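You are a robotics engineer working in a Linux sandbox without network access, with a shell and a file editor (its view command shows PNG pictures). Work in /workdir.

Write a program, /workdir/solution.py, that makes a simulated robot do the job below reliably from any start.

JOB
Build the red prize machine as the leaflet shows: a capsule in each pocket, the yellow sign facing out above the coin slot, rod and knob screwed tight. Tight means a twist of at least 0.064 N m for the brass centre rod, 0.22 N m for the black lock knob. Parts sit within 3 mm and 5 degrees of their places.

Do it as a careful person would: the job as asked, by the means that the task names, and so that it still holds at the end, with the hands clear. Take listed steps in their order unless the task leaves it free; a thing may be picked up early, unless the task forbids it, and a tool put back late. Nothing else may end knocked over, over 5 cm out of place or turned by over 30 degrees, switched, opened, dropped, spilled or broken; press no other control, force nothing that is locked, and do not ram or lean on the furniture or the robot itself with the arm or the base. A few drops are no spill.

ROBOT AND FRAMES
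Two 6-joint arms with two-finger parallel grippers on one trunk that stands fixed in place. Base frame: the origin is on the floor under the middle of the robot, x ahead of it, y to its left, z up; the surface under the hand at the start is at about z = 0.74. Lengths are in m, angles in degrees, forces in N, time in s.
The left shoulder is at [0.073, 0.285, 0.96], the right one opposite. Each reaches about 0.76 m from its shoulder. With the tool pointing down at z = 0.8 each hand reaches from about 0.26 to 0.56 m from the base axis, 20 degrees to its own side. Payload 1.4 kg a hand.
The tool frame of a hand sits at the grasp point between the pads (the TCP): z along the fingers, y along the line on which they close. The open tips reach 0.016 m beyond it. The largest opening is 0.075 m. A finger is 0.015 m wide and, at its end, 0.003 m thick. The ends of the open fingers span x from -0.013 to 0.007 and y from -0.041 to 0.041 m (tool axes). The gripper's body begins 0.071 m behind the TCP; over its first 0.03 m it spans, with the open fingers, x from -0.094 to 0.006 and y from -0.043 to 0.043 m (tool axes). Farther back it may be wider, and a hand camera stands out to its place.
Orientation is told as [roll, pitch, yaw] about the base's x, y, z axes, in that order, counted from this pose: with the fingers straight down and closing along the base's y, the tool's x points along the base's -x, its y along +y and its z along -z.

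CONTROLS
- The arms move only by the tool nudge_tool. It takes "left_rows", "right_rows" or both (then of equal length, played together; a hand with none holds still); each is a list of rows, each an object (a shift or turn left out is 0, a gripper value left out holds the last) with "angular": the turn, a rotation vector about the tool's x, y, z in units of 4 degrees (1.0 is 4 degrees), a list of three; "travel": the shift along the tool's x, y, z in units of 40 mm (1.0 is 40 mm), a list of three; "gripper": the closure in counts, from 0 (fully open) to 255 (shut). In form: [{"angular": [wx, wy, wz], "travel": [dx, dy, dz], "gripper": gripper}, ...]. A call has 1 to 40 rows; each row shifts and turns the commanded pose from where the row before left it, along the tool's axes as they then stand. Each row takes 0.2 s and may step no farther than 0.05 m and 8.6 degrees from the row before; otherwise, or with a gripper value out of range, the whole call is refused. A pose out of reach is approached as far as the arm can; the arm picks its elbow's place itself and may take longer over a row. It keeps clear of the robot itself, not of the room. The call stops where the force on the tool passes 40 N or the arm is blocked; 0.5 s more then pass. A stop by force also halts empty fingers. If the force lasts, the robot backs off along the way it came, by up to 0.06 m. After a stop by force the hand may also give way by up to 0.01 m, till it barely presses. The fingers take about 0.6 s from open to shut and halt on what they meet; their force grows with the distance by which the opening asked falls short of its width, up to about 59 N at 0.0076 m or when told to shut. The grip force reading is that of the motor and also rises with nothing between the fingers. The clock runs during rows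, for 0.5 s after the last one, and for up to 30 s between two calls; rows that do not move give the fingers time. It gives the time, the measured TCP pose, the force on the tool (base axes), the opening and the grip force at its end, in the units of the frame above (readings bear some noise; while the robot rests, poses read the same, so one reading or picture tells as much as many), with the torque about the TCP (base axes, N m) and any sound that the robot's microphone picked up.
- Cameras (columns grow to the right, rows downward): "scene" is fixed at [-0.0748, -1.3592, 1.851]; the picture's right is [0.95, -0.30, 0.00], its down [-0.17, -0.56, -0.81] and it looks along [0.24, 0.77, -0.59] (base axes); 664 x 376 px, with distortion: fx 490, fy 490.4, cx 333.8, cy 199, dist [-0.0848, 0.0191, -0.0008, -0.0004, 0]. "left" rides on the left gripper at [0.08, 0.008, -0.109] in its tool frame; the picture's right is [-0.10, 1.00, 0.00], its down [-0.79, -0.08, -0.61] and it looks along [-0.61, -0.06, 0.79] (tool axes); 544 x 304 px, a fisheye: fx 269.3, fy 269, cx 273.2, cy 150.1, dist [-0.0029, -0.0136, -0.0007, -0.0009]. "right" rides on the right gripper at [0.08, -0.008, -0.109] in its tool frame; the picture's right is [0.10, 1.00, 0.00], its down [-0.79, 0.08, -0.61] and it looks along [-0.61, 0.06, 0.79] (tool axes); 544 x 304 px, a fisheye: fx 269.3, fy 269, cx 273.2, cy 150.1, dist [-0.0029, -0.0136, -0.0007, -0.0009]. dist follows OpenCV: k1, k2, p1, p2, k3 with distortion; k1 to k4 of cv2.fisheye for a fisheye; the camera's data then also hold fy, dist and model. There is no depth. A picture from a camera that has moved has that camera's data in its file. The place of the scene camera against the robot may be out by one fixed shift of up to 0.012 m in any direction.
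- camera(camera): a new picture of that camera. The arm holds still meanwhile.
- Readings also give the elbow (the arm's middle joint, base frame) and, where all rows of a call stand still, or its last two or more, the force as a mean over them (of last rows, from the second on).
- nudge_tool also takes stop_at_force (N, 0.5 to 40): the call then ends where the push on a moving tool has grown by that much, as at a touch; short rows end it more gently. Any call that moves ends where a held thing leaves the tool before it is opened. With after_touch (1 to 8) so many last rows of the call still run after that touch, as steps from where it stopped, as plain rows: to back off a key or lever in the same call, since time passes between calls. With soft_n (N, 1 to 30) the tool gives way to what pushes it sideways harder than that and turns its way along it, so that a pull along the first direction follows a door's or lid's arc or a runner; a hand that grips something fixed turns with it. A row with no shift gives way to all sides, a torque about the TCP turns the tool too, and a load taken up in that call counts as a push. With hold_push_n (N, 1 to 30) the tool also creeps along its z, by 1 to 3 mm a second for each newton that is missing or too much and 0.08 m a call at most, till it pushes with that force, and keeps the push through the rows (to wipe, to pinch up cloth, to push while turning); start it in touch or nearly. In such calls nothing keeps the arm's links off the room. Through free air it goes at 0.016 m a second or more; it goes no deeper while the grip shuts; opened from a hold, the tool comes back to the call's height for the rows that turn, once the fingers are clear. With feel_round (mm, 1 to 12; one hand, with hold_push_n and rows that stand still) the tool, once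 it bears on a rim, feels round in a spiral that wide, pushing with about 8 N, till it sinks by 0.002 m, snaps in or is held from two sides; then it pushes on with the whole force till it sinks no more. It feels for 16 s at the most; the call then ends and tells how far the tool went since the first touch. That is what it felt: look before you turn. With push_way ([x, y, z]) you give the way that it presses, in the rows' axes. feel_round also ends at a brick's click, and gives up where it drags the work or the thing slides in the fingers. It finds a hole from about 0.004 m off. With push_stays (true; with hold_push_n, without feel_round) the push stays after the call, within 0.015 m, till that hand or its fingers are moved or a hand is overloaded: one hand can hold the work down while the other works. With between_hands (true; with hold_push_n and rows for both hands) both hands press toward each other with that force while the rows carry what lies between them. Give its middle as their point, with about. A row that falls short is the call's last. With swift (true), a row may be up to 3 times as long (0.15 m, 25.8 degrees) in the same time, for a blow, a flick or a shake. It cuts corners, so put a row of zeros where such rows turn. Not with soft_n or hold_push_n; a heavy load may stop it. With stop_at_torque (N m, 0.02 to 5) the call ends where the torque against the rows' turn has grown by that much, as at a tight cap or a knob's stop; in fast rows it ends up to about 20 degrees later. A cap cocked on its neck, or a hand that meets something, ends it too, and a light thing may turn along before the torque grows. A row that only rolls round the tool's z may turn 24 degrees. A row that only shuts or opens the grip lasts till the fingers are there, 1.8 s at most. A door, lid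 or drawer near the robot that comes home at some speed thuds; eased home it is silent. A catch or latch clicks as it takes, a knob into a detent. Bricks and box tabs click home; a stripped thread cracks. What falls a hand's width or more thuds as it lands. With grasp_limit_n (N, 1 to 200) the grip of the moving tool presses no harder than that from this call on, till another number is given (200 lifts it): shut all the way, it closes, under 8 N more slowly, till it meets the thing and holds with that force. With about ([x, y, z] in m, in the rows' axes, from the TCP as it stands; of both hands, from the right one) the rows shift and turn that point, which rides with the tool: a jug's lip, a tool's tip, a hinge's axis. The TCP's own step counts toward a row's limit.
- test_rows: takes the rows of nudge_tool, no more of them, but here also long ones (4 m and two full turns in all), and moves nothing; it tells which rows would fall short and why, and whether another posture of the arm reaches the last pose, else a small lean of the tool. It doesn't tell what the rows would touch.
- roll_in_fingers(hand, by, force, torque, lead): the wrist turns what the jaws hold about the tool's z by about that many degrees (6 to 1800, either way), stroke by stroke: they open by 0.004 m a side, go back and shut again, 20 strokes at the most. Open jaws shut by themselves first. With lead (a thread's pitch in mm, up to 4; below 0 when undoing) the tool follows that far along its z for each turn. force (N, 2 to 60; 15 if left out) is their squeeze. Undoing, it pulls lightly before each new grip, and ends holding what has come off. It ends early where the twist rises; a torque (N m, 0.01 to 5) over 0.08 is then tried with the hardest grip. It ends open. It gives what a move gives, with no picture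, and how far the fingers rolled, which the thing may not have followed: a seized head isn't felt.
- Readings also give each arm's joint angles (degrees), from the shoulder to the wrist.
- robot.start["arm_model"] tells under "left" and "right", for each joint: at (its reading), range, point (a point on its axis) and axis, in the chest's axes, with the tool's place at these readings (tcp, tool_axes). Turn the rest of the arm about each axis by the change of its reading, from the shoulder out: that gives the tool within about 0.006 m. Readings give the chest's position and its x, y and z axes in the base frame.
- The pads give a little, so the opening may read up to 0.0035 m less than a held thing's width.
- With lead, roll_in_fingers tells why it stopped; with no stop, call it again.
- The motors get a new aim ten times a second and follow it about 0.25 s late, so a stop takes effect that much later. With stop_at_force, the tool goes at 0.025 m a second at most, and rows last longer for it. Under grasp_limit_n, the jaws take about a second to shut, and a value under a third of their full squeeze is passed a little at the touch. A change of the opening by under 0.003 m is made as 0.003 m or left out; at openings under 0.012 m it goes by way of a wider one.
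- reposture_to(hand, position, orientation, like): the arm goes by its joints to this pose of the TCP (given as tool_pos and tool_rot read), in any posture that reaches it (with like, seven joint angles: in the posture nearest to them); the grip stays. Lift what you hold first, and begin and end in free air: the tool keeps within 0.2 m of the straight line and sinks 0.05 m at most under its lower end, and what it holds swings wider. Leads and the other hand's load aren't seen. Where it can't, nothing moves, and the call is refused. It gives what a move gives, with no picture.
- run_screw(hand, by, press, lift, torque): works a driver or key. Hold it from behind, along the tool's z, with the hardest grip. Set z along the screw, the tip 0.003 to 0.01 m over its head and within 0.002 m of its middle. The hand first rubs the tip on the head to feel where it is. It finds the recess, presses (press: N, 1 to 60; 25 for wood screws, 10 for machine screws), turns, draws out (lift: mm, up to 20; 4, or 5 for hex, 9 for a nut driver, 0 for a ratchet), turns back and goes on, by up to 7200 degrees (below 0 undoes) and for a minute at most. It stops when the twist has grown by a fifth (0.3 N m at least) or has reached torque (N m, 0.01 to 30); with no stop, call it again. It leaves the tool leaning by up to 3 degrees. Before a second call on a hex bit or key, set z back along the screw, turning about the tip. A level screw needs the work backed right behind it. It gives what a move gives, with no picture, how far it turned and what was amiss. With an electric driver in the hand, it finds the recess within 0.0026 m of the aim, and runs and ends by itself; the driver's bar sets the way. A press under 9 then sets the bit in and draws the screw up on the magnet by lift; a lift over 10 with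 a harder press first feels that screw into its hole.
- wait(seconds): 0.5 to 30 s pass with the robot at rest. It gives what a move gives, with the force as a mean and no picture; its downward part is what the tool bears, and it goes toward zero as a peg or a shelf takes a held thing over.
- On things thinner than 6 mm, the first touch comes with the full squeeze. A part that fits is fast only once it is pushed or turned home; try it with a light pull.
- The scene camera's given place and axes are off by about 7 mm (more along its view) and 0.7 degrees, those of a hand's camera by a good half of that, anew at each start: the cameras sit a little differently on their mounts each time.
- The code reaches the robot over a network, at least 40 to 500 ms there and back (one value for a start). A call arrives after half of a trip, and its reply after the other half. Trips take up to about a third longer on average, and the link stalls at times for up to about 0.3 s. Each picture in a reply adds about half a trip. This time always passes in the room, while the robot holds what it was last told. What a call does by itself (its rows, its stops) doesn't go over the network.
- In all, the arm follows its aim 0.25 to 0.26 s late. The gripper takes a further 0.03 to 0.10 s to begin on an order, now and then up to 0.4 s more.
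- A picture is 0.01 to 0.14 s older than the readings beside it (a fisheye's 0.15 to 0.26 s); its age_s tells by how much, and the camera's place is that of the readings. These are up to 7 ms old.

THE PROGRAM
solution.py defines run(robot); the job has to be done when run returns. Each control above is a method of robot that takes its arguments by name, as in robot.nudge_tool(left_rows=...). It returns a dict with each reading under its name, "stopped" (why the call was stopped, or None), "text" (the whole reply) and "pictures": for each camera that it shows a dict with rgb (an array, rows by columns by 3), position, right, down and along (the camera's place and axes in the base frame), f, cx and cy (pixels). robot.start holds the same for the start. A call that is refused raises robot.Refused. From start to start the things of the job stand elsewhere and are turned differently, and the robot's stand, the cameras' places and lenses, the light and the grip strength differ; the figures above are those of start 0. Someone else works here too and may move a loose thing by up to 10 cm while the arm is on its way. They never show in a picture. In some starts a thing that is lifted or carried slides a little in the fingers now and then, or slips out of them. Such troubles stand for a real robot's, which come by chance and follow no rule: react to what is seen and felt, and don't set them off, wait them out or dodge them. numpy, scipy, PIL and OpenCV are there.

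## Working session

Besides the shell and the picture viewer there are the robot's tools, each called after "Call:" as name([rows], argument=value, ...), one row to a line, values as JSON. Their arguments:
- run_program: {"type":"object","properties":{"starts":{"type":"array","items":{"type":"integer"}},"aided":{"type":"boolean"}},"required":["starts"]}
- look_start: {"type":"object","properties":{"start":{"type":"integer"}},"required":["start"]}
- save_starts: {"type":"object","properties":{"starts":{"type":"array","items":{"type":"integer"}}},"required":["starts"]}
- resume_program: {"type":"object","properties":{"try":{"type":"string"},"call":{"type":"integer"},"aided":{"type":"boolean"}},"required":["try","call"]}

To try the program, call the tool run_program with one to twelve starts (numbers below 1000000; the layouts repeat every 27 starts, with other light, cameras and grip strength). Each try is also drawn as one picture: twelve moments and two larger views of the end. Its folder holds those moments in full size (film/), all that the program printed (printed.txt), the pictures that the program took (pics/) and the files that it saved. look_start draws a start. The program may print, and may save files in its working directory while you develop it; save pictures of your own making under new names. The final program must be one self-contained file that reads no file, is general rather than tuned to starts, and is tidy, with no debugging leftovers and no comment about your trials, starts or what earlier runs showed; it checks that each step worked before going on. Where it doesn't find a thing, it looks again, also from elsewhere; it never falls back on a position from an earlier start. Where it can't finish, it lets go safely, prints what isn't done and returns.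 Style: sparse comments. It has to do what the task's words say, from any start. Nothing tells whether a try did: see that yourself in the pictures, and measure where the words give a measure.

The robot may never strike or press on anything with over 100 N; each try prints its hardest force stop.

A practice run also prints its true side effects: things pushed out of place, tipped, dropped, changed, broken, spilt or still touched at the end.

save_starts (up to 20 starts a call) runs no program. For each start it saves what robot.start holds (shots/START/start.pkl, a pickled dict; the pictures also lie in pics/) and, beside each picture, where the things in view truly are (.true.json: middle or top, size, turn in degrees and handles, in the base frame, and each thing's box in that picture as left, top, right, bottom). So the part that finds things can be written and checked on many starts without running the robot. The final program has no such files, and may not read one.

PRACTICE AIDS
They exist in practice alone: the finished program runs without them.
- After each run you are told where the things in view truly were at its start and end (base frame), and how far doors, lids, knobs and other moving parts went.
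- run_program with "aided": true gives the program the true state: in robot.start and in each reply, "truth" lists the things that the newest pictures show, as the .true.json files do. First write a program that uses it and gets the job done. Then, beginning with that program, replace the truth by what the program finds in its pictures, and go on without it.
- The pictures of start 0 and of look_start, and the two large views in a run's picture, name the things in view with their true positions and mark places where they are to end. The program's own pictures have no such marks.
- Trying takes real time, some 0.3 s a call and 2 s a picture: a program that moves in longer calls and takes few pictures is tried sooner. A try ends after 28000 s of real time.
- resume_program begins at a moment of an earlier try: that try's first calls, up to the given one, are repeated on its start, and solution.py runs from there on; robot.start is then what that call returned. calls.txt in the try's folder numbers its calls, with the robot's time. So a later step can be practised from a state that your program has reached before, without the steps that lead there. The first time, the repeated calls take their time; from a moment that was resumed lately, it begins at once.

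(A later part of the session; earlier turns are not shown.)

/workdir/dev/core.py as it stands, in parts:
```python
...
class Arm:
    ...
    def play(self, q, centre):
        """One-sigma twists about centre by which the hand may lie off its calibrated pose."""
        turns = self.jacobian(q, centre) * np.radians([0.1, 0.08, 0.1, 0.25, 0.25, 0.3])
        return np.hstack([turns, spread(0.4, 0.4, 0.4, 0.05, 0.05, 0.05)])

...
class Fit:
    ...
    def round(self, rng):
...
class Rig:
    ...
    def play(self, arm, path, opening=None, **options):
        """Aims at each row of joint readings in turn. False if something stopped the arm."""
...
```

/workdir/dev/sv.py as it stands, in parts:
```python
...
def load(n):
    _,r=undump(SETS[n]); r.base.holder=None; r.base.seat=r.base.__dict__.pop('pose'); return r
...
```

```bash
cd /workdir && awk '/#517 fetch/,/#800 /' runs/026_start0/log.txt | cut -c1-130 | head -100
```

```text
#517 fetch pane right tilt 50
#523 confirm pane 0.67/70 err -4.0 2.0 -0.3 tilt 3
#535 hover pane 0.76/13 0.65/34 4.4 2.2 105.1 0.1 -0.2 -0.5 err -3.6 -1.3 -0.1 tilt 1
#540 hover pane 0.79/14 0.61/34 -0.6 0.5 104.1 0.3 0.5 -0.3 err -4.3 -2.1 -0.1 tilt 1
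#544 hover pane 0.76/15 0.62/34 -0.7 0.6 104.4 0.3 0.5 -0.4 err -3.3 -2.1 -0.4 tilt 1
#550 hover pane 0.77/16 0.61/33 -0.2 0.3 103.5 -0.1 -0.1 -0.3 err -3.3 -1.1 -0.5 tilt 2
#551 low 94.5 -1.9 2.2 100.5 0.6 0.7 0.0
#552 low 85.5 -6.8 3.3 99.2 1.4 2.1 0.5
#556 hover pane 0.78/15 0.60/31 -0.7 -0.4 107.6 0.0 0.3 0.7 err -3.1 -1.5 -0.6 tilt 1
#561 hover pane 0.70/14 0.63/35 -0.9 -0.2 104.1 -0.0 0.5 0.1 err -3.2 -1.8 -0.1 tilt 1
#564 hover pane 0.77/16 0.58/32 -0.1 0.4 104.1 0.1 0.2 0.1 err -2.7 -1.4 -0.1 tilt 2
#565 low 95.1 0.6 0.6 96.4 0.1 -0.0 0.1
#566 low 86.1 -0.0 -0.6 87.8 -0.1 -0.1 0.1
#567 low 70.1 1.1 1.0 71.8 0.2 -0.1 0.1
#568 low 54.1 0.1 0.5 55.7 0.3 0.1 0.2
#569 low 38.1 1.4 1.5 38.3 0.2 -0.0 -0.2
#570 low 22.1 1.6 1.7 25.5 0.5 0.0 0.2
#571 low 6.1 1.2 1.3 8.5 0.5 0.1 0.1
#572 low -3.0 1.1 1.1 1.0 0.5 -0.0 0.2
#573 low -7.0 0.9 1.9 1.0 0.6 0.2 0.2
#578 inspect pane 0.78/50 0.83/62 -0.4 1.6 -0.1 0.8 -0.1 0.3 err 0.8 -2.2 0.1 tilt 0
#581 confirm pane 0.89/93 err -6.1 -7.5 -0.0 tilt 3
#581 fetch pane right tilt 40
#587 confirm pane 0.82/84 err -3.3 -2.0 -0.0 tilt 3
#599 hover pane 0.64/26 0.66/49 -2.5 1.3 101.8 -1.0 0.9 0.7 err 0.2 -0.3 2.2 tilt 1
#605 hover pane 0.35/14 0.70/53 0.6 -1.4 103.7 -0.4 -0.5 0.1 err -0.7 -1.3 1.3 tilt 1
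#609 hover pane 0.61/24 0.68/50 -0.5 0.1 104.1 -0.1 0.1 0.0 err -1.0 -1.8 1.9 tilt 1
#610 low 95.1 -1.1 -0.6 97.6 -0.3 0.3 0.0
#611 low 86.1 -4.3 -2.4 98.0 -1.1 1.2 -0.1
#615 hover pane 0.72/29 0.64/42 -2.1 1.3 108.6 -0.7 0.8 0.1 err -0.6 -3.1 2.4 tilt 0
#619 hover pane 0.73/29 0.63/47 -0.4 -0.3 103.6 -0.2 0.0 0.0 err -1.7 -2.9 2.4 tilt 1
#620 low 94.6 -0.9 -2.0 96.6 -0.4 0.5 0.2
#621 low 85.6 -3.3 -2.4 97.1 -0.9 1.1 0.2
#625 hover pane 0.72/28 0.61/42 -0.7 0.4 108.0 -0.2 0.2 0.3 err -1.2 -2.1 2.0 tilt 1
#628 hover pane 0.72/28 0.58/43 -0.1 -0.3 103.7 -0.1 -0.1 0.1 err -1.7 -2.6 2.3 tilt 1
#629 low 94.7 -1.0 0.1 96.9 0.0 0.1 -0.2
#630 low 85.7 -3.6 -3.4 97.3 -1.2 1.1 -0.1
#634 hover pane 0.77/30 0.58/38 1.0 0.5 108.9 -0.0 0.7 -0.0 err -0.4 -2.9 2.1 tilt 1
#639 hover pane 0.74/29 0.62/46 0.3 -0.9 104.8 -0.3 -0.2 -0.1 err -1.2 -3.3 2.2 tilt 1
#642 hover pane 0.71/28 0.62/47 0.2 -0.1 104.2 0.3 -0.1 -0.2 err -1.4 -2.3 2.8 tilt 2
#643 low 95.2 -0.6 -0.3 96.5 0.0 -0.2 -0.1
#644 low 86.2 -2.5 -3.8 97.2 -0.9 0.9 -0.0
#648 hover pane 0.76/31 0.56/40 -2.5 -1.1 108.2 0.2 0.9 0.2 err -0.4 -3.3 2.8 tilt 1
#652 hover pane 0.72/28 0.59/42 0.5 -1.0 104.4 -0.3 -0.3 0.2 err -1.1 -3.4 2.6 tilt 2
#658 hover pane 0.69/27 0.61/44 0.8 -0.7 104.1 -0.1 -0.1 0.0 err -1.2 -2.9 2.9 tilt 2
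#663 hover pane 0.79/31 0.63/46 0.0 -0.0 104.3 0.0 0.0 0.0 err -0.7 -2.6 2.7 tilt 2
#664 low 95.3 -0.2 -0.4 98.1 -0.0 0.1 -0.3
#665 low 86.3 -3.9 -2.0 97.0 -1.0 0.9 -0.4
#669 hover pane 0.80/31 0.57/39 -0.3 2.0 108.6 -0.5 0.2 -0.3 err -1.3 -2.8 2.4 tilt 1
#672 hover pane 0.75/31 0.66/49 -0.6 0.2 104.7 -0.1 -0.0 0.1 err -1.1 -3.1 2.3 tilt 1
#673 low 95.7 -0.2 0.1 98.7 -0.0 -0.0 -0.1
#674 low 86.7 -2.0 -2.0 96.4 -0.7 0.6 -0.1
#678 hover pane 0.80/33 0.57/40 -2.1 -1.9 108.5 -0.0 0.6 0.1 err -0.8 -3.1 2.5 tilt 1
#682 hover pane 0.78/31 0.59/42 0.2 -0.1 103.6 -0.2 -0.4 -0.2 err -0.7 -2.8 2.4 tilt 2
#683 low 94.6 -0.9 -1.8 96.5 -0.3 0.1 -0.2
#684 low 85.6 -3.1 -2.6 96.6 -1.1 1.0 -0.1
#688 hover pane 0.74/29 0.60/41 0.9 2.0 107.2 -0.3 0.4 -0.0 err -0.9 -2.4 1.8 tilt 1
#694 hover pane 0.79/33 0.65/50 -0.0 -0.6 103.0 0.3 0.0 -0.1 err -0.7 -2.5 3.0 tilt 2
#695 low 94.0 -0.2 -1.3 95.8 -0.2 0.2 -0.1
#696 low 85.0 -3.1 -2.9 96.1 -1.2 1.1 -0.1
#700 hover pane 0.74/29 0.59/43 -1.8 -2.0 107.6 -0.5 0.1 0.6 err -0.1 -2.2 2.4 tilt 1
#703 hover pane 0.78/31 0.62/46 0.1 -0.2 103.9 -0.1 -0.1 -0.3 err -0.6 -2.6 2.1 tilt 2
#704 low 94.9 -0.2 -0.4 96.2 -0.2 -0.0 -0.0
#705 low 85.9 -2.0 -3.1 96.6 -1.2 0.9 0.1
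#709 hover pane 0.77/32 0.61/41 1.5 -1.8 107.7 -0.1 0.3 -0.1 err -1.0 -2.8 2.3 tilt 1
#713 hover pane 0.74/31 0.62/45 0.5 0.5 103.9 -0.1 -0.2 -0.1 err -0.1 -2.4 2.1 tilt 2
#719 hover pane 0.73/30 0.56/40 -0.0 0.4 104.4 -0.2 0.1 0.2 err -1.2 -2.6 2.6 tilt 1
#720 low 95.4 -0.6 0.3 95.1 0.1 0.1 -0.1
#721 low 86.1 -0.2 0.5 86.8 0.1 0.1 -0.1
#722 low 70.1 0.3 0.6 69.7 0.1 -0.0 -0.2
#723 low 53.7 -0.7 0.9 53.1 -0.0 0.1 -0.2
#724 low 37.1 -1.5 0.7 39.9 -0.1 0.3 -0.1
#725 low 21.1 -1.3 -0.3 24.9 -0.1 0.3 0.1
#726 low 5.1 -1.1 -0.4 8.7 -0.1 0.4 0.1
#727 low -3.0 -1.1 -0.2 0.9 0.0 0.3 0.1
#732 inspect pane 0.90/71 0.89/64 -0.9 -0.9 -0.7 -0.8 0.4 0.2 err 1.7 -1.3 0.7 tilt 0
#735 confirm pane 0.92/90 err -2.1 -2.7 -0.0 tilt 3
#735 fetch pane right tilt 20
#739 confirm pane 0.90/92 err 1.2 -1.7 0.0 tilt 3
#748 hover pane 0.68/40 0.80/64 3.2 0.5 106.3 -0.1 -0.5 0.3 err -0.1 -0.5 -0.3 tilt 1
#752 hover pane 0.66/38 0.75/60 0.8 -0.6 103.2 -0.3 -0.2 -0.2 err -0.0 -0.6 0.8 tilt 0
#757 hover pane 0.67/39 0.80/64 0.1 0.2 104.1 -0.1 0.1 0.1 err 0.4 -1.1 -0.1 tilt 1
#758 low 95.1 -0.1 0.7 96.1 0.1 -0.1 -0.1
#759 low 86.1 1.6 0.7 84.6 0.1 -0.5 -0.1
#760 low 68.6 0.5 0.3 68.4 -0.1 -0.1 0.0
#761 low 52.4 1.1 0.6 52.3 -0.0 -0.3 -0.0
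#762 low 36.3 0.5 0.4 38.3 -0.1 -0.1 -0.1
#763 low 20.3 1.0 -0.0 20.9 -0.1 -0.1 -0.0
#764 low 4.3 0.2 0.3 6.6 -0.3 0.1 -0.1
#765 low -3.0 -0.2 0.7 -0.4 -0.3 0.1 -0.1
#770 inspect pane 0.89/81 0.82/69 0.4 -1.1 -0.6 -1.1 0.0 0.3 err 0.9 -0.9 0.6 tilt 0
#773 confirm sign pane 0.84/138 err 0.2 -6.5 0.0 tilt 4
#773 fetch sign pane right tilt 30
#777 confirm sign pane 0.87/88 err -2.2 -4.3 0.0 tilt 4
#787 hover sign pane 0.79/46 0.58/42 10.9 -1.6 102.7 -0.6 -2.9 -0.1 err -3.2 -1.1 1.4 tilt 2
#792 hover sign pane 0.78/45 0.51/38 1.0 -0.7 103.7 -0.1 -0.3 -0.1 err -3.5 -1.4 1.3 tilt 2
#796 hover sign pane 0.79/45 0.54/40 -0.2 -0.2 104.9 -0.1 -0.0 0.1 err -3.6 -0.8 1.1 tilt 3
#797 low 95.9 -0.5 -0.2 96.8 0.1 0.1 0.2
#798 low 86.9 -3.1 1.1 95.9 0.8 0.9 0.3
#802 hover sign pane 0.84/49 0.62/46 5.3 -1.3 105.9 0.2 -1.4 0.7 err -7.9 -1.5 1.1 tilt 3
```

```bash
cd /workdir && export OPENBLAS_NUM_THREADS=1; python3 - <<'E'
import pickle,re,numpy as np
for r in ('026_start0','026_start5'):
    L=pickle.load(open(f'runs/{r}/play.pkl','rb'))
    f=[(int(l.split()[0][1:]),l.strip()) for l in open(f'runs/{r}/log.txt') if ' fetch ' in l or ' drag ' in l]
    for n,l in f:
        a='left' if 'left' in l else 'right'
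        o=[round(e[7]*1e3,1) for e in L if n+6<e[0]<n+22 and e[1]==a]
        print(l[:30],o[:12])
E
ls -la --time-style=full-iso runs/026_start0 | head -8; ls -la --time-style=full-iso runs/026_start5 | head -8; tail -3 runs/026_start0/calls.txt | cut -c1-200; grep -h "^\[ck" runs/026_start*/log.txt
```

```text
#52 drag base right tilt 10: 8 [41.9, 22.0, 22.0, 22.0, 22.0, 22.0, 22.1, 22.1, 22.0, 22.0, 22.0, 22.0]
#80 drag base right tilt 10: 5 [41.9, 41.9, 22.0, 22.0, 22.0, 22.0, 22.0, 22.0, 22.0, 22.0, 22.0, 22.0]
#123 fetch wheel left tilt 20 [45.0, 45.0, 23.0, 23.0, 23.0, 23.0, 23.0, 23.0]
#153 fetch capsule left tilt 1 [25.0, 25.0, 25.0, 25.0, 25.0, 25.0, 25.0, 25.0, 40.1]
#180 fetch capsule left tilt 1 [25.7, 25.7, 25.7, 25.7, 25.7, 25.7, 25.7]
#211 fetch capsule left tilt 2 [25.0, 25.0, 25.0, 25.0, 25.0, 25.0, 25.0, 25.0, 24.8]
#253 fetch capsule left tilt 2 [25.9, 25.9, 25.9, 25.7, 25.7, 25.7, 25.7, 25.7, 25.7]
#292 fetch rod right tilt 20 [11.2, 11.2, 11.2, 11.2, 11.2, 11.2, 11.2, 11.2]
#393 fetch post right tilt 20 [13.1, 13.1, 13.1, 13.1, 13.1, 13.1, 13.1, 13.1, 13.1]
#428 fetch post right tilt 10 [13.3, 13.3, 13.3, 13.3, 13.3, 13.3, 13.3]
#460 fetch post right tilt 10 [13.3, 13.3, 13.3, 13.3, 13.3, 13.3, 13.3, 13.3, 13.3]
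#488 fetch post right tilt 20 [13.1, 13.1, 13.1, 13.1, 13.1, 13.1, 13.1, 13.1, 13.1]
#517 fetch pane right tilt 50 [17.3, 17.3, 17.3, 17.3, 17.3, 2.0, 2.0, 2.0, 2.0, 2.0, 2.0]
#581 fetch pane right tilt 40 [18.0, 18.0, 18.0, 18.0, 18.0, 2.2, 2.2, 2.2, 2.2, 2.2, 2.2]
#735 fetch pane right tilt 20 [2.0, 2.0, 2.0, 2.0, 2.0, 2.0, 2.0, 2.0]
#773 fetch sign pane right til [18.0, 2.2, 2.0, 2.0, 2.0, 2.0, 2.0, 2.0, 2.0]
#52 fetch wheel right tilt 10 [22.6, 22.6, 22.6, 22.6, 22.6, 22.6, 22.6, 22.6, 44.7, 44.7, 44.7, 41.8]
#68 drag base right tilt 30: 1 [41.8, 41.8, 41.8, 22.0, 22.0, 22.3, 22.3, 22.3, 22.3, 42.0, 42.3, 42.3]
#87 drag base right tilt 20: 1 [42.3, 42.3, 22.0, 22.0, 22.0, 22.3, 22.0, 22.3, 22.3, 42.3, 42.3, 42.3]
#106 drag base right tilt 30:  [42.3, 42.3, 22.0, 22.0, 22.0, 22.0, 22.0, 22.0, 22.0, 22.0, 22.0, 22.0]
#155 drag base right tilt 10:  [41.8, 41.8, 22.0, 22.0, 22.0, 22.0, 22.0, 22.0, 22.0, 22.0, 22.0, 22.0]
#204 fetch wheel right tilt 10 [23.2, 23.2, 23.2, 23.2, 23.2, 23.2, 23.2]
#234 fetch capsule left tilt 2 [24.9, 24.9, 24.9, 24.9, 24.9, 24.9]
#265 fetch capsule left tilt 1 [40.0, 25.2, 25.2, 25.2, 25.2, 25.2, 25.2, 25.2, 25.2]
#305 fetch capsule left tilt 2 [40.3, 40.3, 25.5, 25.5, 25.5, 25.5, 25.5, 25.5, 25.5]
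#336 fetch capsule left tilt 2 [25.5, 25.5, 25.5, 25.5, 25.5, 25.5, 25.5, 25.5, 25.5]
#377 fetch rod right tilt 20 [28.1, 28.1, 28.1, 11.0, 11.0, 11.0, 11.0, 11.0, 11.0]
#497 fetch post right tilt 20 [13.3, 13.3, 13.3, 13.3, 13.3, 13.3, 13.3, 13.3, 13.3]
#691 fetch post right tilt 10 [28.1, 28.1, 28.1, 28.1, 28.1, 13.3, 13.3, 13.3, 13.3, 13.3]
#729 fetch post right tilt 20 [28.1, 28.1, 28.1, 28.1, 28.1, 13.3, 13.3, 13.3, 13.3, 13.3, 13.3]
#763 fetch post right tilt 20 [28.4, 28.4, 13.3, 13.3, 13.3, 13.3, 13.3, 13.3, 13.3]
#828 drag pane rack right tilt []
total 45288
drwxr-xr-x  4 agent agent   12288 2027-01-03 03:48:33.105077399 +0000 .
drwxr-xr-x 39 agent agent    4096 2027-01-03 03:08:55.104990485 +0000 ..
-rw-r--r--  1 agent agent   23201 1970-01-01 00:00:00.000000000 +0000 calls.txt
-rw-r--r--  1 agent agent   25268 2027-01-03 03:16:24.111152836 +0000 ck_capsules.pkl
-rw-r--r--  1 agent agent   25586 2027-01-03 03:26:00.324152081 +0000 ck_posts.pkl
-rw-r--r--  1 agent agent   25226 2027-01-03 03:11:58.296997180 +0000 ck_prepare.pkl
-rw-r--r--  1 agent agent   25593 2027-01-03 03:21:09.997017345 +0000 ck_rod.pkl
total 30068
drwxr-xr-x  4 agent agent    4096 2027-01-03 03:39:56.725058526 +0000 .
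drwxr-xr-x 39 agent agent    4096 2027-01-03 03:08:55.104990485 +0000 ..
-rw-r--r--  1 agent agent   18431 1970-01-01 00:00:00.000000000 +0000 calls.txt
-rw-r--r--  1 agent agent   25578 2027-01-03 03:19:12.036267027 +0000 ck_capsules.pkl
-rw-r--r--  1 agent agent   25582 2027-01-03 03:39:11.522650772 +0000 ck_posts.pkl
-rw-r--r--  1 agent agent   25540 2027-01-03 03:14:05.029001812 +0000 ck_prepare.pkl
-rw-r--r--  1 agent agent   25588 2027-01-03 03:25:32.757026948 +0000 ck_rod.pkl
1041 2339.4 s camera
1042 2341.4 s nudge_tool
1043 2341.5 s camera
[ck prepare call 121 t=269 cpu=28]
[ck wheel call 150 t=329 cpu=29]
[ck capsules call 289 t=654 cpu=47]
[ck rod call 391 t=988 cpu=50]
[ck posts call 514 t=1272 cpu=57]
[ck prepare call 201 t=442 cpu=40]
[ck wheel call 231 t=509 cpu=42]
[ck capsules call 374 t=860 cpu=59]
[ck rod call 495 t=1248 cpu=62]
[ck posts call 828 t=2043 cpu=76]
```

```bash
cd /workdir && for d in runs/025_*; do echo $d $(stat -c %y $d | cut -c12-19) $(ls -lt --time-style=+%T $d | awk 'NR>1 && $6!="00:00:00"{print $6}' | sort | sed -n '1p;$p' | xargs) $(tail -1 $d/calls.txt); done; grep -l "lid" runs/0{0,1,2}*/log.txt | tail -5; cat dev/x15.py dev/x16.py | head -30
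```

```text
runs/025_start29 01:47:52 01:46:04 01:47:52 50 115.3 s camera
runs/025_start35 01:48:12 01:46:05 01:48:12 58 137.7 s camera
runs/025_start37 01:47:45 01:45:43 01:47:45 50 137.7 s camera
runs/025_start38 01:47:31 01:45:43 01:47:31 49 108.2 s camera
runs/025_start40 01:47:27 01:45:43 01:47:27 51 105.6 s camera
runs/025_start42 01:47:59 01:46:05 01:47:59 50 127.1 s camera
runs/025_start44 01:48:31 01:46:25 01:48:31 54 152.2 s camera
runs/025_start49 01:47:29 01:45:42 01:47:29 50 111.7 s camera
runs/025_start53 01:47:53 01:46:04 01:47:53 51 113.8 s camera
runs/026_start0/log.txt
runs/026_start5/log.txt
@guarded
def run(robot):
    spy = Spy(robot); rig = Worker(spy)
    fb = rig.frame_base; log = []
    def frame_base(view, rough):
        t = fb(view, rough); log.append(view.arm.name[0] + ('%.2f' % (t.sure.mean() / .85) if t else '-')); return t
    rig.frame_base = frame_base
    rig.find_base(); print('found', spy.n, rig.base.pos, heading(rig.base.pose) / DEG)
    views = rig.calibrate(8); n = len(views); print(*log, 'calls', spy.n, rig.base.pos * 1e3, heading(rig.base.pose) / DEG)
    views = rig.survey(views, table_grid(0.04, (0.22, 0.76), (-0.48, 0.56)).reshape(-1, 3)); print('extra', len(views) - n)
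    del rig.frame_base
    rig.seen = views
    checkpoint(rig, spy, 'survey')
@guarded
def run(robot):
    spy = Spy(robot); rig = Worker(spy)
    rig.find_base()
    views = rig.calibrate(8); n = len(views)
    for x, y in ((0.4, 0.05), (0.4, 0.33), (0.62, 0.3), (0.62, -0.05), (0.62, -0.3), (0.4, -0.33)): views += rig.glance(x, y)
    print(n, len(views))
    rig.seen = views
    checkpoint(rig, spy, 'survey')grep: runs/00*/log.txt: No such file or directory
grep: runs/01*/log.txt: No such file or directory
```

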